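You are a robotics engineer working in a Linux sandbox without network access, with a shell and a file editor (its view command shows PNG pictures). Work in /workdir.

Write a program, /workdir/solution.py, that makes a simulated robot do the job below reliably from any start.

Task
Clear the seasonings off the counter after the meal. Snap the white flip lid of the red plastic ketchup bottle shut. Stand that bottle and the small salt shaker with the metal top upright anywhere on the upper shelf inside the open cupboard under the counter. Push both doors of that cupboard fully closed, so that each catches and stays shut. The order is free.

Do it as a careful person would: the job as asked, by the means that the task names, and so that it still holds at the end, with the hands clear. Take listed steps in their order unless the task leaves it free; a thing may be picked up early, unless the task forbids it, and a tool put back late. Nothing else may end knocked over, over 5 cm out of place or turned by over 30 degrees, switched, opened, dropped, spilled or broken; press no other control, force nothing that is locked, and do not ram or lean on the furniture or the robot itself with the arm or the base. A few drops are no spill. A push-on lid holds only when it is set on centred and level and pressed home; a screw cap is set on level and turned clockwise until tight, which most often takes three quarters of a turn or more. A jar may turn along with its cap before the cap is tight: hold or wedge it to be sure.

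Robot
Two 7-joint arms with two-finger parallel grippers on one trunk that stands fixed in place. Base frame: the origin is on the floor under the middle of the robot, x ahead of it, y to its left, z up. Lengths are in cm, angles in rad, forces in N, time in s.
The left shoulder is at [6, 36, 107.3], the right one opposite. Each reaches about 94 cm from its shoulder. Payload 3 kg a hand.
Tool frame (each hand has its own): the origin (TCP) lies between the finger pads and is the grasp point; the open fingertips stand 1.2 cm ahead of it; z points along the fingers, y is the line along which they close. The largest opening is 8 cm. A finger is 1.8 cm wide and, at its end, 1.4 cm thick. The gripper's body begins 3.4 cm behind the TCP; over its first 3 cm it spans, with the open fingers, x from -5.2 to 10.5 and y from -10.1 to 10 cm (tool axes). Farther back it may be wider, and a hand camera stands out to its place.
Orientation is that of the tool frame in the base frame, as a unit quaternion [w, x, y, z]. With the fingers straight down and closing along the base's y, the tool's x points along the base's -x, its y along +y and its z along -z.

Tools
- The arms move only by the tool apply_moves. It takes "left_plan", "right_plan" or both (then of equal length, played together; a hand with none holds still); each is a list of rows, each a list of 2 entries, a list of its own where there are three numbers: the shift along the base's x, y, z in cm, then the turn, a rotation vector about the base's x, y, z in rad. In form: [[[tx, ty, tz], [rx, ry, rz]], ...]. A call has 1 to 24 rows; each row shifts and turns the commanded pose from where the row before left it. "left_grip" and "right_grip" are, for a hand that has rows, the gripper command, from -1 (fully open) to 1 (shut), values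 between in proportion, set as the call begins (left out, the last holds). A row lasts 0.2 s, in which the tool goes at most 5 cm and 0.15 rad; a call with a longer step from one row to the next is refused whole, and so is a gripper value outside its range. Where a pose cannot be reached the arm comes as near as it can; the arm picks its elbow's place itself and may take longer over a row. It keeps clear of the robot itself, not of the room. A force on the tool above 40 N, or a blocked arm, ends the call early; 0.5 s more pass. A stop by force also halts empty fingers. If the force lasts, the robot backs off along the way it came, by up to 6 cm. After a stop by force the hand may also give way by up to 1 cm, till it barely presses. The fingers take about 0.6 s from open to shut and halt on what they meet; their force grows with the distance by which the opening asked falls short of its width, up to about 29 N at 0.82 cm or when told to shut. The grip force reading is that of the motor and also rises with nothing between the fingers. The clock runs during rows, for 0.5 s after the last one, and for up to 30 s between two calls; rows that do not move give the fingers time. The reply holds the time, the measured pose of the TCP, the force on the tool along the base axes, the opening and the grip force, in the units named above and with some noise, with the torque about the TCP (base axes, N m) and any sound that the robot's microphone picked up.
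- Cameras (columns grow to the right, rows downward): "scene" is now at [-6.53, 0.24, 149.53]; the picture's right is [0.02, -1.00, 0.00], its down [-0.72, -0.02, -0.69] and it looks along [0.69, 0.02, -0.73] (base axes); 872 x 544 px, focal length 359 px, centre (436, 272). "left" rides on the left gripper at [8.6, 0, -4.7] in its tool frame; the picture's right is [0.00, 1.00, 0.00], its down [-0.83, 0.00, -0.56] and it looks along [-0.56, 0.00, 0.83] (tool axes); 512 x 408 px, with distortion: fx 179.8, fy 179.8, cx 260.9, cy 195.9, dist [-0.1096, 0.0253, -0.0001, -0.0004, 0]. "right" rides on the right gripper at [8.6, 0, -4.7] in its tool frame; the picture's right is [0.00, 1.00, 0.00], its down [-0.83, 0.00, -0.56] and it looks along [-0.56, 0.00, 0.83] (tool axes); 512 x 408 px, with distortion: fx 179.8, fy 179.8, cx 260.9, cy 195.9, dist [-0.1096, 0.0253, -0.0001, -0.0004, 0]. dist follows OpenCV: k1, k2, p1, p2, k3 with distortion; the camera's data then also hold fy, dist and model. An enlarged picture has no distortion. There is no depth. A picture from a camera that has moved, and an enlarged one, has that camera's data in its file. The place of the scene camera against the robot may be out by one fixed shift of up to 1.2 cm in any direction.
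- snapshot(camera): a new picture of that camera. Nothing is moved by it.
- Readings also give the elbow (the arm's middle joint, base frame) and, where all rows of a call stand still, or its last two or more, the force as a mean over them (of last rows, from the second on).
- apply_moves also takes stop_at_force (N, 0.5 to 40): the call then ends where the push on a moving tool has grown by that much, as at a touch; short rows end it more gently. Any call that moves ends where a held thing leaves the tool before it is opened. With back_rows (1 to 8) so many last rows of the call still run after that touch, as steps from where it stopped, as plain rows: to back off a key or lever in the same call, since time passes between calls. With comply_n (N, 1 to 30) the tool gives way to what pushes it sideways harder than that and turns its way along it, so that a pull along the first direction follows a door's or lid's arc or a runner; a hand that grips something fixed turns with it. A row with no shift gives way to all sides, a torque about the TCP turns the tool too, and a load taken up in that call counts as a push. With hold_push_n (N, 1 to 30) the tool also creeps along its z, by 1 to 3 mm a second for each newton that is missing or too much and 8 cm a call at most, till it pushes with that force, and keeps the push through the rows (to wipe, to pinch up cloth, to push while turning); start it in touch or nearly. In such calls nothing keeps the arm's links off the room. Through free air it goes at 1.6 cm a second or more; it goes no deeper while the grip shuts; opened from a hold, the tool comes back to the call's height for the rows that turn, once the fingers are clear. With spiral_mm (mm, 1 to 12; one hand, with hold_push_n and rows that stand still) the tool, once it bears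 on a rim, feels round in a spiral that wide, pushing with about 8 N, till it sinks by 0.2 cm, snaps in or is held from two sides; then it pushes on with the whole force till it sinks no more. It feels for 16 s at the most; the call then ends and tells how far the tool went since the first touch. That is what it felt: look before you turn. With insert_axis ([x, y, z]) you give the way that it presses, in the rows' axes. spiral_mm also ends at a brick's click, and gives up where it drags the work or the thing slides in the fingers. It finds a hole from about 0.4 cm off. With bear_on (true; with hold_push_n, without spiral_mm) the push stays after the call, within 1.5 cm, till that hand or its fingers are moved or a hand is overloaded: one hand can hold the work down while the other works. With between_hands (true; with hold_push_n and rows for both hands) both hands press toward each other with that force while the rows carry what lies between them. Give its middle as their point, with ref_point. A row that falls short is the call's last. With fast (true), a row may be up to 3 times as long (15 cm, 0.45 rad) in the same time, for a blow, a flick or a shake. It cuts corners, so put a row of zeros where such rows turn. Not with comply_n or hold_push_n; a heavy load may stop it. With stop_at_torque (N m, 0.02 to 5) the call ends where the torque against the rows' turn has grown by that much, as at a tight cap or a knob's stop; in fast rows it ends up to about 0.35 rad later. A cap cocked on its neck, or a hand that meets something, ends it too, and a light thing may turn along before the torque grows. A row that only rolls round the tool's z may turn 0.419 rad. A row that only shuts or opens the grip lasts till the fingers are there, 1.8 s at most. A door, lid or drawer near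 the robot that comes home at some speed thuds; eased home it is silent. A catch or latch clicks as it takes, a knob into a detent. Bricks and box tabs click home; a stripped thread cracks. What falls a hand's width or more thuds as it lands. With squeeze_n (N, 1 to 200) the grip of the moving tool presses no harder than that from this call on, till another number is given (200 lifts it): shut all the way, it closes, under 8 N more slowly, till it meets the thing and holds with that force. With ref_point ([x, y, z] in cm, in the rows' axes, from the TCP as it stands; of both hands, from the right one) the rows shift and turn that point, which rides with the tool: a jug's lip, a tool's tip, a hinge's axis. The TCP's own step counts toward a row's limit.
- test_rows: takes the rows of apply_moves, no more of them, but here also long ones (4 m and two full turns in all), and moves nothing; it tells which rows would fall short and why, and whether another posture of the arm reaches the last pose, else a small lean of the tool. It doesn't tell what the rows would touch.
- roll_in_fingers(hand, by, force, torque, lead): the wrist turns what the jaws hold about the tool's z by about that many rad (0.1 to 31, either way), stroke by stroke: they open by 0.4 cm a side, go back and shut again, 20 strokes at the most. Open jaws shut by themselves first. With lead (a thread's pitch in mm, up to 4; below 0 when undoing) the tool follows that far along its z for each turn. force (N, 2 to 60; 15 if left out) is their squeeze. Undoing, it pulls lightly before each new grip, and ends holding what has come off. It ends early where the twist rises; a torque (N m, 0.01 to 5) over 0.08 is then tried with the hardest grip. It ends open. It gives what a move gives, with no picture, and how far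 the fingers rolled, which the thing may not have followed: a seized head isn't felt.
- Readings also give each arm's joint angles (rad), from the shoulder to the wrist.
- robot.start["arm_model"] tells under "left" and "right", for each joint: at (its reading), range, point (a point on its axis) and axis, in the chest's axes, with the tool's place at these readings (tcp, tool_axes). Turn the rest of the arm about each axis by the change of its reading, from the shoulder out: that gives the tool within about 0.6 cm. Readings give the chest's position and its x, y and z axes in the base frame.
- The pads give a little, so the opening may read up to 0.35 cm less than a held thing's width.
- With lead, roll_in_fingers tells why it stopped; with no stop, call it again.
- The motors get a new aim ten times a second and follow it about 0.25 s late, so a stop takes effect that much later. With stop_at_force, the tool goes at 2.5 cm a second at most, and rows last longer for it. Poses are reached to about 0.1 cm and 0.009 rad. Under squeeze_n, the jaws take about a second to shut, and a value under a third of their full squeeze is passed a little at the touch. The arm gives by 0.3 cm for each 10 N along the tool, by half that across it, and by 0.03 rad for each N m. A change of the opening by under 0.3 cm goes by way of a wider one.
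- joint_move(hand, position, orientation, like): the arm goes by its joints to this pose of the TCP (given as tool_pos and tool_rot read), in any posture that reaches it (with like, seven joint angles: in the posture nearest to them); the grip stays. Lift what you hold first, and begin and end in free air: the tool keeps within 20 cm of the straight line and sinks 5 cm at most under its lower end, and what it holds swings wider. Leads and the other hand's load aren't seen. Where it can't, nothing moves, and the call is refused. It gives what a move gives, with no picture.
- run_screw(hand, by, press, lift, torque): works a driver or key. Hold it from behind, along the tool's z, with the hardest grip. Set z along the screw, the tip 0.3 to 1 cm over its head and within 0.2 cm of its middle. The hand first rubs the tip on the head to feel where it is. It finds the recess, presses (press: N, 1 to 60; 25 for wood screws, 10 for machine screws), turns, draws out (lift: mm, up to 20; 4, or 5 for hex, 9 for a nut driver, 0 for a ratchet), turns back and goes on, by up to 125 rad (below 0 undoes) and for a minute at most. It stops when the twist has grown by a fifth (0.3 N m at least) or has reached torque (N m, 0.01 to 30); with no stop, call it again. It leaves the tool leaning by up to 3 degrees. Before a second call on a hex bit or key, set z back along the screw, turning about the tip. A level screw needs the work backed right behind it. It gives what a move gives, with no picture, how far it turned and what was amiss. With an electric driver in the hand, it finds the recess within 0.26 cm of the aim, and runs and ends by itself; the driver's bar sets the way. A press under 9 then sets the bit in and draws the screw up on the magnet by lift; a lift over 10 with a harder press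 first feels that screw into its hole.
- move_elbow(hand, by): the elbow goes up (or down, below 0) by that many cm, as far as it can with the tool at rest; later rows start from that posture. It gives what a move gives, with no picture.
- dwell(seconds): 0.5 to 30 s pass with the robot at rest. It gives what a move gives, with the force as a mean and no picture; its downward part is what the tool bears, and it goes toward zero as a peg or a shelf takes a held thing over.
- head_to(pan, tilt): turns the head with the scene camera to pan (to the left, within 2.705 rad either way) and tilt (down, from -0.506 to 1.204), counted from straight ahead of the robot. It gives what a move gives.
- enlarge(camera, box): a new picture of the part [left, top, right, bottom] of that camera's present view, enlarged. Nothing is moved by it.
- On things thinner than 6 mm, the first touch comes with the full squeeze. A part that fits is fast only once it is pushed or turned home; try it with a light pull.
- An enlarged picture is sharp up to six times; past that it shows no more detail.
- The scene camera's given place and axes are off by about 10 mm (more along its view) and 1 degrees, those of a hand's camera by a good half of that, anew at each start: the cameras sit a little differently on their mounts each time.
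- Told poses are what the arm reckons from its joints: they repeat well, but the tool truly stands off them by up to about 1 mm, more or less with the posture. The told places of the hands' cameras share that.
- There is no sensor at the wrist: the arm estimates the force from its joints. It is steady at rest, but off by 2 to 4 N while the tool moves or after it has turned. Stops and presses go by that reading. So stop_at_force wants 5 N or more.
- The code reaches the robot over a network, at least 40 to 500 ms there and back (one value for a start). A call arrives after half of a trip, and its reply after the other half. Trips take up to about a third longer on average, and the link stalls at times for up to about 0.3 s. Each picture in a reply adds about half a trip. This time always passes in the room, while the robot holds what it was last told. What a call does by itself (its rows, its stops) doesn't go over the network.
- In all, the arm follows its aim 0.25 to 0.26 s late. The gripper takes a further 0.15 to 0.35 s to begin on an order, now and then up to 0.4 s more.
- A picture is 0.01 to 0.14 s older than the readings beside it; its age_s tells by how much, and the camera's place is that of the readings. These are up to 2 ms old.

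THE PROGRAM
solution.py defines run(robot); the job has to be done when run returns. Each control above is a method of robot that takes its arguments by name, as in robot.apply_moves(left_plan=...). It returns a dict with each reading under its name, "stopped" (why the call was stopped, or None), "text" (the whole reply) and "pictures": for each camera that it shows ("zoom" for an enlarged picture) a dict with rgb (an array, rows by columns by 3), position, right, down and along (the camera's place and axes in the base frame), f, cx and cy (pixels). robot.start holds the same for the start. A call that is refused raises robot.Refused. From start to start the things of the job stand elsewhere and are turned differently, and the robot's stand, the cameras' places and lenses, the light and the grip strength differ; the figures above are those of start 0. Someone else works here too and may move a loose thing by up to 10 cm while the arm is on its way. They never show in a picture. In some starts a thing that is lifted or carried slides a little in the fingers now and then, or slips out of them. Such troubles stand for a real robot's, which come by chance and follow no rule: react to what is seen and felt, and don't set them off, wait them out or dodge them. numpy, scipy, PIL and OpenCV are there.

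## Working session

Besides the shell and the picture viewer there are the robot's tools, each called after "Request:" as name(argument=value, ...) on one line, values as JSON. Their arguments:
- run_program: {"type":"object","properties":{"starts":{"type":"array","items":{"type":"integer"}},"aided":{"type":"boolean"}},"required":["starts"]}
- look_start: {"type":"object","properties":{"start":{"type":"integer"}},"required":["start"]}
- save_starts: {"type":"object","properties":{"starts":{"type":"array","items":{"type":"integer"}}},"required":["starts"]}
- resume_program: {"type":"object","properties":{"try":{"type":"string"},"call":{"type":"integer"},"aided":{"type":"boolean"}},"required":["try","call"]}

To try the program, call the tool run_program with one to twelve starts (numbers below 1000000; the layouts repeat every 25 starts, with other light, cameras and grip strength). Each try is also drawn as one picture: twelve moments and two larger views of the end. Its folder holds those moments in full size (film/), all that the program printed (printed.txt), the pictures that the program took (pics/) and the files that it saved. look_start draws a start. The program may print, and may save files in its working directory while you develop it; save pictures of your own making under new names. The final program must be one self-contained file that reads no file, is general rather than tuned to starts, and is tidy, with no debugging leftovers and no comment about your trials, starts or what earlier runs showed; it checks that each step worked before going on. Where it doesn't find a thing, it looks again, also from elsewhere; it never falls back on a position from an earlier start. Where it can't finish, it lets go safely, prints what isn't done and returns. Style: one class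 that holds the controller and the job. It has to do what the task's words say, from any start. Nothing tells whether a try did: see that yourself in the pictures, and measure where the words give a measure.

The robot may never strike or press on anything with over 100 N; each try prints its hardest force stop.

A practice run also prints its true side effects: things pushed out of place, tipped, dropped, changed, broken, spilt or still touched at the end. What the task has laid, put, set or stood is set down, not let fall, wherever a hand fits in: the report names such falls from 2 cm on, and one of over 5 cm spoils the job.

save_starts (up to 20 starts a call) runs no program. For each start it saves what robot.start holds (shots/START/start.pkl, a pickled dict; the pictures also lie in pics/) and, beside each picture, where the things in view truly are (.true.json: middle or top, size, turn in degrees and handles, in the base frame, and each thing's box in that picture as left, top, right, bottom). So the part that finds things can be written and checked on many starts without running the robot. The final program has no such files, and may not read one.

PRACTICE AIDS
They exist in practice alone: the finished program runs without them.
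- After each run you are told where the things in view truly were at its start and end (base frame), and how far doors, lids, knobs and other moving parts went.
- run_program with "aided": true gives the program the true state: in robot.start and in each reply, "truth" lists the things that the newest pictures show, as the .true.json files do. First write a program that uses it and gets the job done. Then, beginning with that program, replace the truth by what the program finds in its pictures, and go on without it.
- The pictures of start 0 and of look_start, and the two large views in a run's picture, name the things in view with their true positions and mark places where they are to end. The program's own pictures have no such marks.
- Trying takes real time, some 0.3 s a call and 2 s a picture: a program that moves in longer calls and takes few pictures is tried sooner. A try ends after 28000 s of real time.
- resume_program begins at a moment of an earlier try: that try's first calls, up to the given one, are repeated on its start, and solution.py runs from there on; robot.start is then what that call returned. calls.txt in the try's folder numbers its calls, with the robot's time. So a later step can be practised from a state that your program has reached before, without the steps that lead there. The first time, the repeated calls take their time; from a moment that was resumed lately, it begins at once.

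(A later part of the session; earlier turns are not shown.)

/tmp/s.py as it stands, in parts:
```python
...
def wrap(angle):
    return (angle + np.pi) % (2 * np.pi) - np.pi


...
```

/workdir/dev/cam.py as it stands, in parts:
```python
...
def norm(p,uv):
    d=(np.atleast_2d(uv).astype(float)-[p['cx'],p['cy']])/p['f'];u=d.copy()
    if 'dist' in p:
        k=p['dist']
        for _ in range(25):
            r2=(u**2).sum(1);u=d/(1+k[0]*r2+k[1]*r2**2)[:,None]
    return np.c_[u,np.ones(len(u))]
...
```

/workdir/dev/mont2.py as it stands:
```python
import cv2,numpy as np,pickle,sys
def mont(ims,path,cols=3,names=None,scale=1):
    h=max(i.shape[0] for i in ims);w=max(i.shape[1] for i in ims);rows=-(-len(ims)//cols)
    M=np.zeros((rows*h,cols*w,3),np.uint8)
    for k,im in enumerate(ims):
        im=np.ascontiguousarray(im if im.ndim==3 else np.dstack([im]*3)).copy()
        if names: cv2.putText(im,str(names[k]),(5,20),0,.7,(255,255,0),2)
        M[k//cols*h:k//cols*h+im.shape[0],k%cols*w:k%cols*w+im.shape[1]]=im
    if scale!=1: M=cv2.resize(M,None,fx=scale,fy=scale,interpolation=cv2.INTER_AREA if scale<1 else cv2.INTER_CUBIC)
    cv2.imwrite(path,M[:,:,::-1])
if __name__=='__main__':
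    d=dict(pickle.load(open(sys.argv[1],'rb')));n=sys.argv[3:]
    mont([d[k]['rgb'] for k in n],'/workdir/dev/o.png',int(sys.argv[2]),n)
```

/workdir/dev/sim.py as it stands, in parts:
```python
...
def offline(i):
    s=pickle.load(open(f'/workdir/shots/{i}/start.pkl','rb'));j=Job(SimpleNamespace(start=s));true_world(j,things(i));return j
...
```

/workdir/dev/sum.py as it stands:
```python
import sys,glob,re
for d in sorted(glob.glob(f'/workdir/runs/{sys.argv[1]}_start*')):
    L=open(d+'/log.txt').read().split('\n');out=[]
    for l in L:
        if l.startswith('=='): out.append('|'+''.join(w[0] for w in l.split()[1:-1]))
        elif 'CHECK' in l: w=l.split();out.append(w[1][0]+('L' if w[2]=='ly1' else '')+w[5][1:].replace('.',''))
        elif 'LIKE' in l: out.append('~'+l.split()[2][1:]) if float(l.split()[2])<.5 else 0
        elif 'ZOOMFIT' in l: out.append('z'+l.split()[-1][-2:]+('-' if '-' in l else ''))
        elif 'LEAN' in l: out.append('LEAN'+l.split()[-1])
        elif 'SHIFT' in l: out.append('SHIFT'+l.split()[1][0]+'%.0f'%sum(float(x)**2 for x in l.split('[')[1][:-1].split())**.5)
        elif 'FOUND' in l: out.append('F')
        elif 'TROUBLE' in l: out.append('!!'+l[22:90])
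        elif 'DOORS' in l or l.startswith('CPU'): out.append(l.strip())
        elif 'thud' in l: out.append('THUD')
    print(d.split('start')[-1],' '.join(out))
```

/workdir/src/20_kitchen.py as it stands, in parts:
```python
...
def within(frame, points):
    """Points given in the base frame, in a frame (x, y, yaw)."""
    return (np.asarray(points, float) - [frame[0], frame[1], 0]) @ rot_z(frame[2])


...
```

Request:
run_program(starts=[269,294,270,274,254,251,261,264,265,253,267,263], aided=true)

```text
start 269: the program ran to its end; ended at 376 s after 194 calls; force stops 0; side effects: none; picture: runs/032_start269/film.png
truly, at the start (base frame, cm): tomato ketchup bottle flip lid middle [60.4, 22.6, 113.0], turned to 100.0 degrees (shut 0.0, open 150.0); tomato ketchup bottle middle [63.0, 23.4, 101.2], turned 107.0 degrees; salt shaker middle [89.4, 8.2, 95.8], turned 130.0 degrees; left cupboard door middle [45.1, 10.5, 51.3], turned to 20.0 degrees (shut 0.0, open 108.0); right cupboard door middle [82.4, -49.1, 51.3], turned to 90.0 degrees (shut 0.0, open 108.0)
truly, at the end (base frame, cm): tomato ketchup bottle middle [88.4, -9.0, 62.0], turned 37.0 degrees; salt shaker middle [76.6, -0.3, 56.7], turned 131.0 degrees; left cupboard door middle [51.4, 15.3, 51.3], turned to -0.0 degrees (shut 0.0, open 108.0); right cupboard door middle [83.6, -16.9, 51.3], turned to -0.0 degrees (shut 0.0, open 108.0)
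truly, parts that move: tomato ketchup bottle flip lid turns from 0 (shut) to 150 (open) degrees: 100 at the start, -0 to 100 on the way, -0 at the end; left cupboard door turns from 0 (shut) to 108 (open) degrees: 20 at the start, -0 to 20 on the way, -0 at the end; right cupboard door turns from 0 (shut) to 108 (open) degrees: 90 at the start, 0 to 90 on the way, -0 at the end; kitchen scale tare button slides from 0 (shut) to 2 (open) mm: -0 at the start, -0 to -0 on the way, -0 at the end; dial turns from 0 (shut) to 355 (open) degrees: 0 at the start, 0 to 0 on the way, 0 at the end
The job is done.

start 294: the program ran to its end; ended at 422 s after 211 calls; force stops 0; side effects: none; picture: runs/032_start294/film.png
truly, at the start (base frame, cm): tomato ketchup bottle flip lid middle [60.4, 22.6, 113.0], turned to 100.0 degrees (shut 0.0, open 150.0); tomato ketchup bottle middle [63.0, 23.4, 101.2], turned 107.0 degrees; salt shaker middle [89.4, 8.2, 95.8], turned 130.0 degrees; left cupboard door middle [45.1, 10.5, 51.3], turned to 20.0 degrees (shut 0.0, open 108.0); right cupboard door middle [82.4, -49.1, 51.3], turned to 90.0 degrees (shut 0.0, open 108.0); kitchen scale tare button middle [59.7, 42.0, 93.3], slid to -0.0 (shut 0.0, open 0.2)
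truly, at the end (base frame, cm): tomato ketchup bottle middle [87.9, -9.2, 62.0], turned 40.0 degrees; top cupboard shelf top [87.9, 19.6, 52.3], turned -45.0 degrees; salt shaker middle [76.2, -0.3, 56.7], turned -176.0 degrees; left cupboard door middle [51.4, 15.3, 51.3], turned to -0.0 degrees (shut 0.0, open 108.0); right cupboard door middle [83.6, -16.9, 51.3], turned to -0.0 degrees (shut 0.0, open 108.0)
truly, parts that move: tomato ketchup bottle flip lid turns from 0 (shut) to 150 (open) degrees: 100 at the start, -0 to 100 on the way, -0 at the end; left cupboard door turns from 0 (shut) to 108 (open) degrees: 20 at the start, -0 to 20 on the way, -0 at the end; right cupboard door turns from 0 (shut) to 108 (open) degrees: 90 at the start, 0 to 90 on the way, -0 at the end; kitchen scale tare button slides from 0 (shut) to 2 (open) mm: -0 at the start, -0 to -0 on the way, -0 at the end; dial turns from 0 (shut) to 355 (open) degrees: 0 at the start, 0 to 0 on the way, 0 at the end
The job is done.

start 270: the program ran to its end; ended at 411 s after 233 calls; force stops 0; side effects: none; picture: runs/032_start270/film.png
truly, at the start (base frame, cm): tomato ketchup bottle flip lid middle [92.1, -7.3, 113.0], turned to 100.0 degrees (shut 0.0, open 150.0); tomato ketchup bottle middle [90.2, -5.4, 101.2], turned -135.0 degrees; salt shaker middle [75.5, -12.0, 95.8], turned 109.0 degrees; left cupboard door middle [59.3, -4.5, 51.3], turned to 20.0 degrees (shut 0.0, open 108.0); right cupboard door middle [43.5, -73.0, 51.3], turned to 90.0 degrees (shut 0.0, open 108.0)
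truly, at the end (base frame, cm): tomato ketchup bottle flip lid middle [75.9, -47.8, 72.3], turned to -0.0 degrees (shut 0.0, open 150.0); tomato ketchup bottle middle [75.9, -47.8, 62.0], turned -162.0 degrees; salt shaker middle [74.4, -58.2, 56.7], turned 75.0 degrees; left cupboard door middle [67.2, -5.5, 51.3], turned to -0.0 degrees (shut 0.0, open 108.0); right cupboard door middle [67.2, -51.1, 51.3], turned to -0.0 degrees (shut 0.0, open 108.0)
truly, parts that move: tomato ketchup bottle flip lid turns from 0 (shut) to 150 (open) degrees: 100 at the start, -0 to 100 on the way, -0 at the end; left cupboard door turns from 0 (shut) to 108 (open) degrees: 20 at the start, -0 to 20 on the way, -0 at the end; right cupboard door turns from 0 (shut) to 108 (open) degrees: 90 at the start, 0 to 90 on the way, -0 at the end; kitchen scale tare button slides from 0 (shut) to 2 (open) mm: -0 at the start, -0 to -0 on the way, -0 at the end
Trouble while trying to put the bottle and the shaker on the shelf: the shaker slid in the fingers
The job is done.

start 274: the program ran to its end; ended at 371 s after 182 calls; force stops 0; side effects: none; picture: runs/032_start274/film.png
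truly, at the start (base frame, cm): tomato ketchup bottle flip lid middle [77.9, 19.4, 113.0], turned to 100.0 degrees (shut 0.0, open 150.0); tomato ketchup bottle middle [80.0, 21.1, 101.2], turned 129.0 degrees; salt shaker middle [83.3, -31.7, 95.8], turned 65.0 degrees; left cupboard door middle [69.3, 15.5, 51.3], turned to 20.0 degrees (shut 0.0, open 108.0); right cupboard door middle [53.5, -53.0, 51.3], turned to 90.0 degrees (shut 0.0, open 108.0)
truly, at the end (base frame, cm): tomato ketchup bottle flip lid middle [86.0, -28.4, 72.3], turned to -0.0 degrees (shut 0.0, open 150.0); tomato ketchup bottle middle [86.0, -28.4, 62.0], turned 51.0 degrees; salt shaker middle [83.7, -39.6, 56.7], turned 41.0 degrees; left cupboard door middle [77.2, 14.5, 51.3], turned to -0.0 degrees (shut 0.0, open 108.0); right cupboard door middle [77.2, -31.1, 51.3], turned to -0.0 degrees (shut 0.0, open 108.0)
truly, parts that move: tomato ketchup bottle flip lid turns from 0 (shut) to 150 (open) degrees: 100 at the start, -0 to 100 on the way, -0 at the end; left cupboard door turns from 0 (shut) to 108 (open) degrees: 20 at the start, -0 to 20 on the way, -0 at the end; right cupboard door turns from 0 (shut) to 108 (open) degrees: 90 at the start, 0 to 90 on the way, -0 at the end; kitchen scale tare button slides from 0 (shut) to 2 (open) mm: -0 at the start, -0 to -0 on the way, -0 at the end
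Trouble while trying to put the bottle and the shaker on the shelf: the shaker is not seen where it should be
The job is done.

start 254: the program ran to its end; ended at 443 s after 214 calls; force stops 0; side effects: none; picture: runs/032_start254/film.png
truly, at the start (base frame, cm): tomato ketchup bottle flip lid middle [83.2, 48.9, 113.0], turned to 100.0 degrees (shut 0.0, open 150.0); tomato ketchup bottle middle [85.8, 48.4, 101.2], turned 78.0 degrees; top cupboard shelf top [87.9, 40.8, 52.3], turned -45.0 degrees; salt shaker middle [76.8, 42.9, 95.8], turned 116.0 degrees; left cupboard door middle [45.1, 31.7, 51.3], turned to 20.0 degrees (shut 0.0, open 108.0); right cupboard door middle [82.4, -27.9, 51.3], turned to 90.0 degrees (shut 0.0, open 108.0)
truly, at the end (base frame, cm): tomato ketchup bottle flip lid middle [84.5, 14.5, 72.3], turned to -0.0 degrees (shut 0.0, open 150.0); tomato ketchup bottle middle [84.5, 14.4, 62.0], turned 126.0 degrees; top cupboard shelf top [87.9, 40.8, 52.3], turned -45.0 degrees; salt shaker middle [76.6, 20.3, 56.7], turned 132.0 degrees; left cupboard door middle [51.4, 36.5, 51.3], turned to -0.0 degrees (shut 0.0, open 108.0); right cupboard door middle [83.6, 4.3, 51.3], turned to -0.0 degrees (shut 0.0, open 108.0)
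truly, parts that move: tomato ketchup bottle flip lid turns from 0 (shut) to 150 (open) degrees: 100 at the start, -0 to 100 on the way, -0 at the end; left cupboard door turns from 0 (shut) to 108 (open) degrees: 20 at the start, -0 to 46.2 on the way, -0 at the end; right cupboard door turns from 0 (shut) to 108 (open) degrees: 90 at the start, 0 to 90 on the way, -0 at the end; kitchen scale tare button slides from 0 (shut) to 2 (open) mm: -0 at the start, -0 to -0 on the way, -0 at the end; dial turns from 0 (shut) to 355 (open) degrees: 0 at the start, 0 to 0 on the way, 0 at the end
Trouble while trying to put the bottle on the shelf: the bottle is not seen where it should be
The job is done.

start 251: the program ran to its end; ended at 530 s after 255 calls; force stops 0; side effects: none; picture: runs/032_start251/film.png
truly, at the start (base frame, cm): tomato ketchup bottle flip lid middle [72.6, 33.8, 113.0], turned to 100.0 degrees (shut 0.0, open 150.0); tomato ketchup bottle middle [74.7, 32.0, 101.2], turned 48.0 degrees; top cupboard shelf top [80.8, 33.7, 52.3], turned -45.0 degrees; salt shaker middle [82.9, 24.9, 95.8], turned -16.0 degrees; left cupboard door middle [38.0, 24.7, 51.3], turned to 20.0 degrees (shut 0.0, open 108.0); right cupboard door middle [75.3, -35.0, 51.3], turned to 90.0 degrees (shut 0.0, open 108.0)
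truly, at the end (base frame, cm): tomato ketchup bottle flip lid middle [77.9, 9.4, 72.3], turned to -0.0 degrees (shut 0.0, open 150.0); tomato ketchup bottle middle [77.9, 9.4, 62.0], turned 137.0 degrees; top cupboard shelf top [80.8, 33.7, 52.3], turned -45.0 degrees; salt shaker middle [68.9, 14.2, 56.7], turned -11.0 degrees; left cupboard door middle [44.3, 29.5, 51.3], turned to -0.0 degrees (shut 0.0, open 108.0); right cupboard door middle [76.6, -2.8, 51.3], turned to -0.0 degrees (shut 0.0, open 108.0)
truly, parts that move: tomato ketchup bottle flip lid turns from 0 (shut) to 150 (open) degrees: 100 at the start, -0 to 100 on the way, -0 at the end; left cupboard door turns from 0 (shut) to 108 (open) degrees: 20 at the start, -0 to 50 on the way, -0 at the end; right cupboard door turns from 0 (shut) to 108 (open) degrees: 90 at the start, 0 to 90 on the way, -0 at the end; kitchen scale tare button slides from 0 (shut) to 2 (open) mm: -0 at the start, -0 to -0 on the way, -0 at the end; dial turns from 0 (shut) to 355 (open) degrees: 0 at the start, 0 to 0 on the way, 0 at the end
Trouble while trying to put the bottle and the shaker on the shelf: the shaker slid in the fingers
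Trouble while trying to put the bottle and the shaker on the shelf: the left hand did not arrive (stopped in row 8 (left hand): the held thing left the tool; the commanded pose is now the measured one)
The job is done.

start 261: the program ran to its end; ended at 344 s after 172 calls; force stops 0; side effects: none; picture: runs/032_start261/film.png
truly, at the start (base frame, cm): tomato ketchup bottle flip lid middle [81.0, 36.9, 113.0], turned to 100.0 degrees (shut 0.0, open 150.0); tomato ketchup bottle middle [81.1, 39.7, 101.2], turned 178.0 degrees; top cupboard shelf top [87.9, 33.7, 52.3], turned -45.0 degrees; salt shaker middle [60.7, 26.1, 95.8], turned 72.0 degrees; left cupboard door middle [45.1, 24.7, 51.3], turned to 20.0 degrees (shut 0.0, open 108.0); right cupboard door middle [82.4, -35.0, 51.3], turned to 90.0 degrees (shut 0.0, open 108.0); kitchen scale tare button middle [59.7, 56.1, 93.3], slid to -0.0 (shut 0.0, open 0.2); tea towel middle [38.1, 53.6, 91.7], its own corners [[41.2, 37.2, 91.5], [41.7, 37.5, 91.7], [40.9, 38.2, 91.8], [40.6, 38.2, 91.9]], 26% lying open
truly, at the end (base frame, cm): tomato ketchup bottle flip lid middle [82.3, 10.2, 72.3], turned to -0.0 degrees (shut 0.0, open 150.0); tomato ketchup bottle middle [82.3, 10.1, 62.0], turned 127.0 degrees; top cupboard shelf top [87.9, 33.7, 52.3], turned -45.0 degrees; salt shaker middle [73.4, 15.2, 56.7], turned 44.0 degrees; left cupboard door middle [51.4, 29.5, 51.3], turned to -0.0 degrees (shut 0.0, open 108.0); right cupboard door middle [83.6, -2.8, 51.3], turned to -0.0 degrees (shut 0.0, open 108.0)
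truly, parts that move: tomato ketchup bottle flip lid turns from 0 (shut) to 150 (open) degrees: 100 at the start, -0 to 100 on the way, -0 at the end; left cupboard door turns from 0 (shut) to 108 (open) degrees: 20 at the start, -0 to 54.3 on the way, -0 at the end; right cupboard door turns from 0 (shut) to 108 (open) degrees: 90 at the start, 0 to 90 on the way, -0 at the end; kitchen scale tare button slides from 0 (shut) to 2 (open) mm: -0 at the start, -0 to -0 on the way, -0 at the end; dial turns from 0 (shut) to 355 (open) degrees: 0 at the start, 0 to 0 on the way, 0 at the end
The job is done.

start 264: the program ran to its end; ended at 370 s after 183 calls; force stops 0; side effects: none; picture: runs/032_start264/film.png
truly, at the start (base frame, cm): tomato ketchup bottle flip lid middle [74.9, 37.8, 113.0], turned to 100.0 degrees (shut 0.0, open 150.0); tomato ketchup bottle middle [77.6, 37.6, 101.2], turned 85.0 degrees; top cupboard shelf top [80.8, 33.7, 52.3], turned -45.0 degrees; salt shaker middle [86.1, -1.7, 95.8], turned -29.0 degrees; left cupboard door middle [38.0, 24.7, 51.3], turned to 20.0 degrees (shut 0.0, open 108.0); right cupboard door middle [75.3, -35.0, 51.3], turned to 90.0 degrees (shut 0.0, open 108.0)
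truly, at the end (base frame, cm): tomato ketchup bottle flip lid middle [78.4, 9.1, 72.3], turned to -0.0 degrees (shut 0.0, open 150.0); tomato ketchup bottle middle [78.4, 9.1, 62.0], turned 87.0 degrees; salt shaker middle [69.1, 14.3, 56.7], turned 39.0 degrees; left cupboard door middle [44.3, 29.5, 51.3], turned to -0.0 degrees (shut 0.0, open 108.0); right cupboard door middle [76.6, -2.8, 51.3], turned to -0.0 degrees (shut 0.0, open 108.0)
truly, parts that move: tomato ketchup bottle flip lid turns from 0 (shut) to 150 (open) degrees: 100 at the start, -0 to 100 on the way, -0 at the end; left cupboard door turns from 0 (shut) to 108 (open) degrees: 20 at the start, -0 to 46.4 on the way, -0 at the end; right cupboard door turns from 0 (shut) to 108 (open) degrees: 90 at the start, 0 to 90 on the way, -0 at the end; kitchen scale tare button slides from 0 (shut) to 2 (open) mm: -0 at the start, -0 to -0 on the way, -0 at the end; dial turns from 0 (shut) to 355 (open) degrees: 0 at the start, 0 to 0 on the way, 0 at the end
The job is done.

start 265: the program ran to its end; ended at 516 s after 220 calls; force stops 0; side effects: none; picture: runs/032_start265/film.png
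truly, at the start (base frame, cm): tomato ketchup bottle flip lid middle [87.7, 11.0, 113.0], turned to 100.0 degrees (shut 0.0, open 150.0); tomato ketchup bottle middle [89.9, 9.4, 101.2], turned 53.0 degrees; salt shaker middle [66.7, -44.3, 95.8], turned 167.0 degrees; left cupboard door middle [54.3, 10.5, 51.3], turned to 20.0 degrees (shut 0.0, open 108.0); right cupboard door middle [38.5, -58.0, 51.3], turned to 90.0 degrees (shut 0.0, open 108.0)
truly, at the end (base frame, cm): tomato ketchup bottle flip lid middle [72.5, -27.0, 72.3], turned to -0.0 degrees (shut 0.0, open 150.0); tomato ketchup bottle middle [72.5, -27.0, 62.0], turned -103.0 degrees; salt shaker middle [69.6, -42.6, 56.7], turned -171.0 degrees; left cupboard door middle [62.2, 9.5, 51.3], turned to -0.0 degrees (shut 0.0, open 108.0); right cupboard door middle [62.2, -36.1, 51.3], turned to -0.0 degrees (shut 0.0, open 108.0)
truly, parts that move: tomato ketchup bottle flip lid turns from 0 (shut) to 150 (open) degrees: 100 at the start, -0 to 100 on the way, -0 at the end; left cupboard door turns from 0 (shut) to 108 (open) degrees: 20 at the start, -0 to 54.4 on the way, -0 at the end; right cupboard door turns from 0 (shut) to 108 (open) degrees: 90 at the start, 0 to 90 on the way, -0 at the end; kitchen scale tare button slides from 0 (shut) to 2 (open) mm: -0 at the start, -0 to -0 on the way, -0 at the end
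The job is done.

start 253: the program ran to its end; ended at 365 s after 201 calls; force stops 0; side effects: none; picture: runs/032_start253/film.png
truly, at the start (base frame, cm): tomato ketchup bottle flip lid middle [89.7, 13.0, 113.0], turned to 100.0 degrees (shut 0.0, open 150.0); tomato ketchup bottle middle [87.1, 13.6, 101.2], turned -104.0 degrees; salt shaker middle [96.6, 20.2, 95.8], turned -144.0 degrees; left cupboard door middle [59.3, 45.5, 51.3], turned to 20.0 degrees (shut 0.0, open 108.0); right cupboard door middle [43.5, -23.0, 51.3], turned to 90.0 degrees (shut 0.0, open 108.0)
truly, at the end (base frame, cm): tomato ketchup bottle flip lid middle [77.1, -2.5, 72.3], turned to -0.0 degrees (shut 0.0, open 150.0); tomato ketchup bottle middle [77.1, -2.5, 62.0], turned -129.0 degrees; salt shaker middle [74.2, 9.8, 56.7], turned -125.0 degrees; left cupboard door middle [67.2, 44.5, 51.3], turned to -0.0 degrees (shut 0.0, open 108.0); right cupboard door middle [67.2, -1.1, 51.3], turned to -0.0 degrees (shut 0.0, open 108.0)
truly, parts that move: tomato ketchup bottle flip lid turns from 0 (shut) to 150 (open) degrees: 100 at the start, -0 to 100.1 on the way, -0 at the end; left cupboard door turns from 0 (shut) to 108 (open) degrees: 20 at the start, -0 to 20 on the way, -0 at the end; right cupboard door turns from 0 (shut) to 108 (open) degrees: 90 at the start, 0 to 90 on the way, -0 at the end; kitchen scale tare button slides from 0 (shut) to 2 (open) mm: -0 at the start, -0 to -0 on the way, -0 at the end; dial turns from 0 (shut) to 355 (open) degrees: 0 at the start, 0 to 0 on the way, 0 at the end
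The job is done.

start 267: the program ran to its end; ended at 334 s after 169 calls; force stops 0; side effects: none; picture: runs/032_start267/film.png
truly, at the start (base frame, cm): tomato ketchup bottle flip lid middle [50.4, 49.8, 113.0], turned to 100.0 degrees (shut 0.0, open 150.0); tomato ketchup bottle middle [47.8, 50.6, 101.2], turned -108.0 degrees; salt shaker middle [78.5, 40.6, 95.8], turned -72.0 degrees; left cupboard door middle [38.0, 31.7, 51.3], turned to 20.0 degrees (shut 0.0, open 108.0); right cupboard door middle [75.3, -27.9, 51.3], turned to 90.0 degrees (shut 0.0, open 108.0); tea towel middle [31.0, 60.7, 91.7], its own corners [[34.1, 44.3, 91.5], [34.6, 44.6, 91.7], [33.9, 45.3, 91.8], [33.6, 45.2, 91.9]], 26% lying open; kitchen scale tare button middle [52.6, 63.2, 93.3], slid to -0.0 (shut 0.0, open 0.2)
truly, at the end (base frame, cm): tomato ketchup bottle flip lid middle [70.4, 22.3, 72.3], turned to -0.0 degrees (shut 0.0, open 150.0); tomato ketchup bottle middle [70.4, 22.3, 62.0], turned -1.0 degrees; salt shaker middle [76.5, 13.9, 56.7], turned -118.0 degrees; left cupboard door middle [44.3, 36.5, 51.3], turned to -0.0 degrees (shut 0.0, open 108.0); right cupboard door middle [76.6, 4.3, 51.3], turned to -0.0 degrees (shut 0.0, open 108.0)
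truly, parts that move: tomato ketchup bottle flip lid turns from 0 (shut) to 150 (open) degrees: 100 at the start, -0 to 100 on the way, -0 at the end; left cupboard door turns from 0 (shut) to 108 (open) degrees: 20 at the start, -0 to 46.1 on the way, -0 at the end; right cupboard door turns from 0 (shut) to 108 (open) degrees: 90 at the start, 0 to 90 on the way, -0 at the end; kitchen scale tare button slides from 0 (shut) to 2 (open) mm: -0 at the start, -0 to -0 on the way, -0 at the end; dial turns from 0 (shut) to 355 (open) degrees: 0 at the start, 0 to 0 on the way, 0 at the end
The job is done.

start 263: the program ran to its end; ended at 314 s after 162 calls; force stops 0; side effects: none; picture: runs/032_start263/film.png
truly, at the start (base frame, cm): tomato ketchup bottle flip lid middle [77.5, 39.0, 113.0], turned to 100.0 degrees (shut 0.0, open 150.0); tomato ketchup bottle middle [79.2, 41.1, 101.2], turned 142.0 degrees; salt shaker middle [91.8, 26.0, 95.8], turned 36.0 degrees; left cupboard door middle [64.3, 40.5, 51.3], turned to 20.0 degrees (shut 0.0, open 108.0); right cupboard door middle [48.5, -28.0, 51.3], turned to 90.0 degrees (shut 0.0, open 108.0)
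truly, at the end (base frame, cm): tomato ketchup bottle flip lid middle [80.9, -3.1, 72.3], turned to -0.0 degrees (shut 0.0, open 150.0); tomato ketchup bottle middle [80.8, -3.1, 62.0], turned 97.0 degrees; salt shaker middle [78.8, 9.9, 56.7], turned 28.0 degrees; left cupboard door middle [72.2, 39.5, 51.3], turned to -0.0 degrees (shut 0.0, open 108.0); right cupboard door middle [72.2, -6.1, 51.3], turned to -0.0 degrees (shut 0.0, open 108.0)
truly, parts that move: tomato ketchup bottle flip lid turns from 0 (shut) to 150 (open) degrees: 100 at the start, -0 to 100 on the way, -0 at the end; left cupboard door turns from 0 (shut) to 108 (open) degrees: 20 at the start, -0 to 20 on the way, -0 at the end; right cupboard door turns from 0 (shut) to 108 (open) degrees: 90 at the start, 0 to 90 on the way, -0 at the end; kitchen scale tare button slides from 0 (shut) to 2 (open) mm: -0 at the start, -0 to -0 on the way, -0 at the end
The job is done.
```

```bash
cd /workdir; python dev/sum.py 032
```

```text
251 |lotk b28 F s23 F |stls b34 |ptbatsots z22 s17 ~.16 !!the shaker slid in the fingers') |ptsd LEAN-0.6 z22 s18 |ptbatsots z22 s18 !!the left hand did not arrive (stopped in row 8 (left hand): the held |ftsa s14 F |ptbatsots z26 s19 z25 s19 |ptbots b29 b32 |strd |stld |ctlh |ctrh CPU 83
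253 |lotk b45 F s30 F |stls b45 b40 |stls b37 |ptbatsots z20 s23 z16 s13 |ptbots b39 b21 |strd |stld |ctlh |ctrh CPU 64
254 |lotk b37 F s19 F |stls b39 |ptbatsots z18 s16 ~.07 z08 s06 |ptbots b32 b04 b05 !!the bottle is not seen where it should be') |ftba b40 F |strd |stld |ctlh |ctrh CPU 63
261 |lotk b32 F s27 F |stls b36 |ptbatsots z22 s16 ~.41 z17 s08 |ptbots b24 b29 |strd |stld |ctlh |ctrh CPU 58
263 |lotk b36 F s20 F |stls b36 |ptbatsots z24 s17 z20 s25 |ptbots b31 b31 |strd |stld |ctlh |ctrh CPU 51
264 |lotk b28 F s19 F |stls b31 |ptbatsots z13 s09 ~.44 ~.42 z16 s10 |ptbots b37 ~.00 ~.00 ~.00 ~.00 ~.00 ~.00 ~.00 ~.00 b35 |strd |stld |ctlh |ctrh CPU 62
265 |lotk b45 F s16 F |stls b36 |ptbatsots b37 b31 |ptbatsots z13 s13 z12 s11 |ptbots b32 ~.39 b33 |strd |stld |ctlh |ctrh CPU 75
267 |lotk b46 F s19 F |stls b41 |ptbatsots z19 s16 z16 s15 |ptbots b33 b46 |strd |stld |ctlh |ctrh CPU 61
269 |lotk b30 F s18 F |stls b17 |ptbatsots z19 s18 z14 s11 |ptbatsots b35 b35 |ptsots z26 s30 z23 s26 |strd |stld |ctlh |ctrh CPU 78
270 |lotk b46 F s24 F |stls b33 |ptbatsots z19 s18 ~.07 !!the shaker slid in the fingers') |ptsd LEAN-0.4 z16 s17 |ptbatsots z17 s17 z16 s18 |ptbots b42 ~.00 ~.00 ~.00 ~.00 ~.00 ~.00 ~.00 ~.00 ~.00 ~.00 b40 |strd |stld |ctlh |ctrh CPU 74
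274 |lotk b44 F s19 F |stls b40 |ptbatsots z19 s16 ~.45 z04 s05 s04 !!the shaker is not seen where it should be') |ftsa sL000 s15 F |ptbots b46 b45 |strd |stld |ctlh |ctrh CPU 62
294 |lotk b34 F s18 F |stls b21 |ptbatsots z19 s20 ~.44 ~.43 ~.42 z20 s19 |ptbatsots b31 b31 |ptsots z16 s14 z12 s10 |strd |stld |ctlh |ctrh CPU 77
```

```bash
cd /workdir; grep -n -B22 -A3 "TROUBLE" runs/032_start254/log.txt | cut -c1-210; echo; grep -n -B10 -A14 "TROUBLE.*did not" runs/032_start251/log.txt | cut -c1-210
```

```text
181- 277.0 joint l p[76.69, 10.5, 74.51] gap 3.88 F[1.7, 2.5, -0.9]   | b[76.0, 10.1, 65.6] tilt 3 s[76.6, 20.3, 56.7] tilt 0 [0.2, 46.2, 90.0]
182-   PIC 40 left set_down
183- 280.2 apply l p[79.39, 12.12, 72.82] gap 3.88 F[-1.1, -1.4, -1.5]   | b[78.8, 11.8, 63.9] tilt 3 s[76.6, 20.3, 56.7] tilt 0 [0.3, 46.2, 90.0]
184-   PIC 41 left looks_shifted
185-   LIKE bottle 0.86
186- 282.7 apply l p[82.39, 13.63, 72.84] gap 3.88 F[-0.8, 1.7, -3.1]   | b[81.8, 13.3, 64.0] tilt 3 s[76.6, 20.3, 56.7] tilt 0 [0.3, 46.2, 90.0]
187-   PIC 42 left looks_shifted
188-   LIKE bottle 0.76
189- 285.2 apply l p[85.53, 15.2, 72.91] gap 3.88 F[-0.8, -1.1, -3.2]   | b[84.9, 14.8, 64.0] tilt 3 s[76.6, 20.3, 56.7] tilt 0 [0.3, 46.2, 90.0]
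190-   PIC 43 left looks_shifted
191-   LIKE bottle 0.76
192- 288.5 apply l p[85.57, 15.19, 71.02] gap 3.88 F[2.3, 0.4, 0.0]  stopped in row 10 (left hand): the force on the tool changed by as muc | b[85.0, 14.8, 62.1] tilt 3 s[76.6, 20.3, 56.7] tilt 0 [0.3, 46.2, 90
193- 290.0 apply l p[85.57, 15.2, 71.02] gap 4.59 F[1.7, 0.3, 0.5]   | b[84.5, 14.5, 62.0] tilt 0 s[76.6, 20.3, 56.7] tilt 0 [-0.0, 46.2, 90.0]
194- 291.3 apply l p[85.57, 15.19, 71.02] gap 5.3 F[1.4, 0.4, 0.5]   | b[84.5, 14.4, 62.0] tilt 0 s[76.6, 20.3, 56.7] tilt 0 [-0.0, 46.2, 90.0]
195- 292.4 apply l p[85.57, 15.19, 71.02] gap 6.08 F[1.6, 0.2, 0.4]   | b[84.5, 14.4, 62.0] tilt 0 s[76.6, 20.3, 56.7] tilt 0 [-0.0, 46.2, 90.0]
196- 293.8 apply l p[85.57, 15.19, 71.02] gap 8.0 F[1.5, -0.1, 0.6]   | b[84.5, 14.4, 62.0] tilt 0 s[76.6, 20.3, 56.7] tilt 0 [-0.0, 46.2, 90.0]
197- 295.7 apply l p[78.44, 11.54, 70.64] gap 8.0 F[1.4, 0.9, 0.5]   | b[84.5, 14.4, 62.0] tilt 0 s[76.6, 20.3, 56.7] tilt 0 [-0.0, 46.2, 90.0]
198-   PIC 44 left confirm
199-   CHECK bottle ly0 z52 fit 0.04 ev 3 d [ 0.09  0.2  -0.04]
200-   PIC 45 left confirm
201-   CHECK bottle ly0 z52 fit 0.05 ev 4 d [-0.    0.14  0.01]
202-   FIND bottle ly0 n1 fit 0.32 ev 25 at [84.3  14.41  0.63]
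203:TROUBLE RuntimeError('the bottle is not seen where it should be')
204-== find the bottle again 51
205- 299.4 apply l p[69.99, 7.4, 75.55] gap 8.0 F[2.0, 0.8, 0.5]   | b[84.5, 14.4, 62.0] tilt 0 s[76.6, 20.3, 56.7] tilt 0 [-0.0, 46.2, 90.0]
206- 302.0 joint l p[69.85, 8.1, 79.19] gap 8.0 F[0.5, -1.2, 0.6]   | b[84.5, 14.4, 62.0] tilt 0 s[76.6, 20.3, 56.7] tilt 0 [-0.0, 46.2, 90.0]

141-   ZOOMFIT 0.22
142-   PIC 31 left confirm
143-   CHECK shaker ly0 z91 fit 0.18 ev 12 d [0.31 0.1  0.  ]
144- 246.4 apply l p[82.95, 24.73, 97.98] gap 7.96 F[1.1, 0.1, 0.9]   | b[74.7, 32.0, 101.2] tilt 0 s[83.0, 24.9, 95.8] tilt 0 [-0.0, 50.0, 90.0]
145- 248.0 apply l p[82.95, 24.74, 97.97] gap 3.55 F[2.1, -1.4, 1.6]   | b[74.7, 32.0, 101.2] tilt 0 s[83.0, 24.9, 95.8] tilt 0 [-0.0, 50.0, 90.0]
146-   PIC 32 left note_load
147- 249.8 apply l p[82.91, 24.79, 99.99] gap 3.53 F[1.2, -0.9, -0.5]   | b[74.7, 32.0, 101.2] tilt 0 s[83.0, 24.9, 97.8] tilt 0 [-0.0, 50.0, 90.0]
148-   PIC 33 left looks_shifted
149-   LIKE shaker 0.83
150- 253.4 apply l p[77.48, 11.64, 100.17] gap 0.0 F[0.9, 0.4, 0.4]  stopped in row 8 (left hand): the held thing left the tool; the comman | b[74.7, 32.0, 101.2] tilt 0 s[80.1, 17.9, 95.8] tilt 0 [-0.0, 50.0, 
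151:TROUBLE RuntimeError('the left hand did not arrive (stopped in row 8 (left hand): the held thing left the tool; the commanded pose is now the measured one)')
152-== find the shaker again 55
153- 255.2 apply l p[77.48, 11.65, 100.15] gap 7.99 F[0.4, 0.2, 0.4]   | b[74.7, 32.0, 101.2] tilt 0 s[80.1, 17.9, 95.8] tilt 0 [-0.0, 50.0, 90.0]
154- 259.3 apply l p[68.04, 4.89, 123.58] gap 7.99 F[1.2, 0.4, 0.9]   | b[74.7, 32.0, 101.2] tilt 0 s[80.1, 17.9, 95.8] tilt 0 [-0.0, 50.0, 90.0]
155- 262.7 joint l p[64.1, -14.63, 129.79] gap 7.99 F[1.2, -1.1, -0.2]   | b[74.7, 32.0, 101.2] tilt 0 s[80.1, 17.9, 95.8] tilt 0 [-0.0, 50.0, 90.0]
156- 264.4 joint l p[62.35, -10.19, 105.34] gap 7.99 F[0.8, -0.2, 0.1]   | b[74.7, 32.0, 101.2] tilt 0 s[80.1, 17.9, 95.8] tilt 0 [-0.0, 50.0, 90.0]
157-   PIC 34 left look_at
158-   PIC 35 left seek
159-   FIND shaker ly0 n2 fit 0.21 ev 33 at [80.42 17.99  0.  ]
160-   FIND shaker ly1 n2 fit 0.10 ev 16 at [86.84 26.73  0.96]
161- 269.6 joint l p[62.76, -11.55, 125.28] gap 7.99 F[0.0, 1.0, 0.7]   | b[74.7, 32.0, 101.2] tilt 0 s[80.1, 17.9, 95.8] tilt 0 [-0.0, 50.0, 90.0]
162- 271.9 joint l p[65.44, 18.42, 124.26] gap 7.99 F[-0.2, -2.5, 2.1]   | b[74.7, 32.0, 101.2] tilt 0 s[80.1, 17.9, 95.8] tilt 0 [-0.0, 50.0, 90.0]
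163-   PIC 36 left look_at
164-   PIC 37 left seek
165-   CHECK shaker ly0 z91 fit 0.14 ev 11 d [ 0.16 -0.02  0.  ]
```

```bash
cd /workdir; export OMP_NUM_THREADS=1 OPENBLAS_NUM_THREADS=1; cat > dev/k3.py <<'EOF'
exec(open('/workdir/dev/sim.py').read())
for i in range(25):
    j=offline(i);k=j.kitchen;o=within(k,[0,0,0])
    print(i,'K',k[:2],'%.0f'%np.degrees(k[2]),'robot in K',o[:2],' '.join(f"{n[0]} {within(k,t.foot)[:2]} {np.degrees(wrap(t.yaw-k[2])):.0f} d{min(np.linalg.norm((t.foot-SHOULDER[h])[:2]) for h in HANDS):.0f}" for n,t in j.where.items()),'apart %.0f'%np.linalg.norm(j.where['bottle'].foot-j.where['shaker'].foot),j.now['left_tool_pos'],j.now['right_tool_pos'])
EOF
python dev/k3.py; head -30 dev/o3.py dev/t_fault.py | cut -c1-200
```

```text
0 K [71.3  16.65] -0 robot in K [-71.3  -16.65] b [  9.5  -10.35] -39 d80 s [ 0.2  16.35] 0 d66 apart 28 [59.88, 28.89, 131.53] [40.29, -7.66, 138.78]
1 K [59.8 12.7] 45 robot in K [-51.27  33.3 ] b [24.18  3.11] 93 d69 s [24.96 -7.71] -45 d78 apart 11 [53.04, 32.6, 133.51] [40.72, -5.16, 137.22]
2 K [ 61.3  -13.35] -0 robot in K [-61.3   13.35] b [20.6  -5.65] 133 d78 s [ 11.7  -11.45] 0 d68 apart 11 [40.97, 2.1, 134.9] [48.79, -44.39, 128.95]
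3 K [66.3  21.65] -0 robot in K [-66.3  -21.65] b [20.8  -8.05] -14 d84 s [30.3  -1.45] 0 d92 apart 12 [44.33, 31.09, 131.53] [48.2, -5.62, 134.32]
4 K [66.9 19.8] 45 robot in K [-61.31  33.3 ] b [33.59  6.86] 123 d81 s [23.33  9.33] -45 d71 apart 11 [39.83, 37.48, 132.3] [41.02, 0.61, 133.92]
5 K [ 61.3  -13.35] -0 robot in K [-61.3   13.35] b [ 0.1  10.95] 147 d65 s [20.    2.45] 0 d79 apart 22 [47.8, 8.22, 129.47] [53.21, -43.21, 130.27]
6 K [66.3  11.65] -0 robot in K [-66.3  -11.65] b [17.4  -2.55] -61 d82 s [17.3  11.65] 0 d79 apart 14 [50.84, 29.05, 130.37] [53.22, -16.42, 131.16]
7 K [ 69.3  -52.75] -45 robot in K [-86.31 -11.64] b [16.3   3.35] 4 d81 s [ 12.25 -17.23] 45 d71 apart 21 [40.78, -4.8, 131.0] [44.07, -53.93, 136.58]
8 K [ 71.3 -23.3] -0 robot in K [-71.3  23.3] b [ 8.2 25.6] 15 d81 s [20.2 -5.6] 0 d86 apart 33 [47.33, 10.65, 132.04] [45.58, -36.66, 130.33]
9 K [52.75 62.2 ] 45 robot in K [-81.29  -6.62] b [ 12.19 -13.34] -128 d70 s [16.73  4.76] -45 d69 apart 19 [34.77, 47.32, 136.09] [33.43, 3.03, 135.86]
10 K [66.3  21.65] -0 robot in K [-66.3  -21.65] b [  2.2  -11.55] -111 d68 s [-0.7  -2.35] 0 d62 apart 10 [53.02, 40.06, 135.9] [46.66, -13.24, 138.3]
11 K [66.9 12.7] 45 robot in K [-56.29  38.33] b [29.13  9.05] -137 d75 s [ 5.09 13.86] -45 d56 apart 25 [44.06, 29.1, 137.01] [47.83, -8.33, 135.95]
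12 K [66.3  31.75] -0 robot in K [-66.3  -31.75] b [25.8  -9.85] 91 d87 s [13.1  -4.25] 0 d74 apart 14 [37.23, 36.15, 134.34] [47.94, -7.37, 130.53]
13 K [71.3 16.7] -0 robot in K [-71.3 -16.7] b [ 7.9 24.4] -128 d73 s [20.5  9.3] 0 d86 apart 20 [46.43, 41.5, 131.56] [48.14, -6.13, 129.85]
14 K [59.8 12.7] 45 robot in K [-51.27  33.3 ] b [30.19  5.02] 130 d72 s [  8.41 -28.78] -45 d87 apart 40 [47.49, 33.52, 134.76] [47.62, -9.26, 129.96]
15 K [ 61.3  -13.35] -0 robot in K [-61.3   13.35] b [28.6  22.75] 143 d88 s [  5.4  -30.95] 0 d61 apart 58 [40.52, 6.79, 137.22] [51.28, -36.57, 136.79]
16 K [33.35 71.3 ] 90 robot in K [-71.3   33.35] b [ 14.4  -11.65] 96 d63 s [21.5   0.25] -90 d63 apart 14 [34.85, 50.01, 129.87] [33.53, 2.56, 138.5]
17 K [59.8 19.8] 45 robot in K [-56.29  28.28] b [13.29 30.26] -63 d44 s [27.93  1.48] -45 d73 apart 32 [43.31, 39.29, 132.1] [40.93, -3.03, 137.24]
18 K [45.65 62.2 ] 45 robot in K [-76.27 -11.64] b [-0.39 -2.86] 16 d48 s [  2.63 -29.81] -45 d63 apart 27 [37.8, 47.4, 129.74] [32.98, 6.36, 133.8]
19 K [66.9 -1.4] 45 robot in K [-46.32  48.3 ] b [14.78 20.29] 152 d58 s [22.7  -9.12] -45 d88 apart 30 [49.28, 27.29, 131.18] [48.75, -21.65, 130.08]
20 K [ 66.3  -28.35] -0 robot in K [-66.3   28.35] b [23.9  22.95] -45 d90 s [ 9.2  16.35] 0 d74 apart 16 [44.34, 53.04, 129.31] [47.13, -37.85, 129.18]
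21 K [66.3  31.65] -0 robot in K [-66.3  -31.65] b [  8.7  -16.05] 87 d72 s [  0.   -24.15] 0 d67 apart 12 [54.42, 41.8, 128.66] [40.93, -3.28, 134.13]
22 K [52.7  62.25] 45 robot in K [-81.29  -6.69] b [15.03  3.42] 47 d68 s [ 12.9  -11.57] -45 d70 apart 15 [38.87, 52.93, 134.71] [33.47, 2.61, 136.52]
23 K [ 56.3  -18.35] -0 robot in K [-56.3   18.35] b [25.1  18.55] -172 d83 s [  5.2  -10.05] 0 d56 apart 35 [40.79, 4.72, 137.74] [49.94, -36.17, 139.17]
24 K [76.3  -8.35] -0 robot in K [-76.3    8.35] b [ 3.7  29.45] -141 d75 s [  7.   -23.35] 0 d77 apart 53 [44.4, 19.54, 135.66] [44.73, -18.86, 130.69]
==> dev/o3.py <==
exec(open('/workdir/dev/data.py').read())
def screens(j): return [block(j.kitchen,*FURNITURE[k]) for k in (0,3,4)]+[door_blocks(j.kitchen,DOORS[n],a)[0] for n,a in j.door.items()]
ims=[];names=[]
for s in map(int,sys.argv[1:]) if sys.argv[1:] else ALL:
    j,V=load(s);row=[];t=time.time()
    for tag,L in (('counter',COUNTER),('shelf',SHELF)):
        f=find_clutter(tagged(V,tag),j.kitchen,L,screens(j) if L==SHELF else [],j.where if L==COUNTER else {})
        w=SURFACES[L][1]+2;P=lattice(j.kitchen,np.arange(53,-6,-.5),np.arange(w,-w,-.5),L)
        H=(f(P+UP)<.1)*10
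        im=cv2.applyColorMap(np.uint8(H*8.5),cv2.COLORMAP_TURBO)[...,::-1].copy();im[H==0]=255
        C=[(*within(j.kitchen,w_.foot)[:2],THINGS[n].radius) for n,w_ in j.where.items()] if L==COUNTER else [(17,-36.8,3.8),(16.5,5.7,7),(17.6,28.5,10)]
        for x,y,r in C: cv2.circle(im,(int((w-y)*2),int((53-x)*2)),int(r*2),(0,0,0),1)
        row+=[im,np.zeros((len(im),3,3),np.uint8)]
    ims.append(np.pad(np.hstack(row),((0,3),(0,0),(0,0))));names.append(s)
print(time.time()-t)
mont(ims,'/workdir/dev/o.png',3,names,1.15)

==> dev/t_fault.py <==
"""emulated faults in the program's own knowledge"""
exec(open('/workdir/dev/logged.py').read())
_fc=find_cupboard
def find_cupboard(views,rng):
    r=_fc(views,rng);log('   CUPBOARD',len(views),r)
    return None if len(views)<=3*J.blind else r
class T(Logged):
    def shift(s,name,tag):
        if tag in s.done or name not in s.where: return
        s.done.add(tag);t=s.where[name]
        for k in range(99):
            d=s.r.uniform(1.5,10)*heading(s.r.uniform(0,6.28));f=t.foot+d
            if within(s.kitchen,f)[0]>2 and s.free_space(f[None],name)[0]>6: break
        s.where[name]=make_thing(name,[*f[:2],t.yaw],t.level,lid_open=t.lid_open);log('   SHIFT',name,d)
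    def shut_lid(s): s.shift('bottle','lid');Logged.shut_lid(s)
    def stow(s,names):
        for n in names: s.shift(n,n)
        Logged.stow(s,names)
    def follow(s,hand,route):
        if s.load[hand] and s.load[hand].name==s.fail:
            s.fail=None;Logged.follow(s,hand,route[:2] if len(route)>2 else [route[0],(route[0]+route[1])/2]);raise RuntimeError('emulated stop')
        Logged.follow(s,hand,route)
    def open_steps(s): return [x for x in Logged.open_steps(s) if not x[0].startswith('shut the')]
def run(robot):
    global J
    J=T(robot);J.r=np.random.default_rng(int(robot.start['pictures']['scene']['rgb'].sum()));J.done=set();J.blind=int(J.r.integers(1,4));J.fail=list(THINGS)[J.r.integers(2)];log(J.blind,J.fail);J.run(
```

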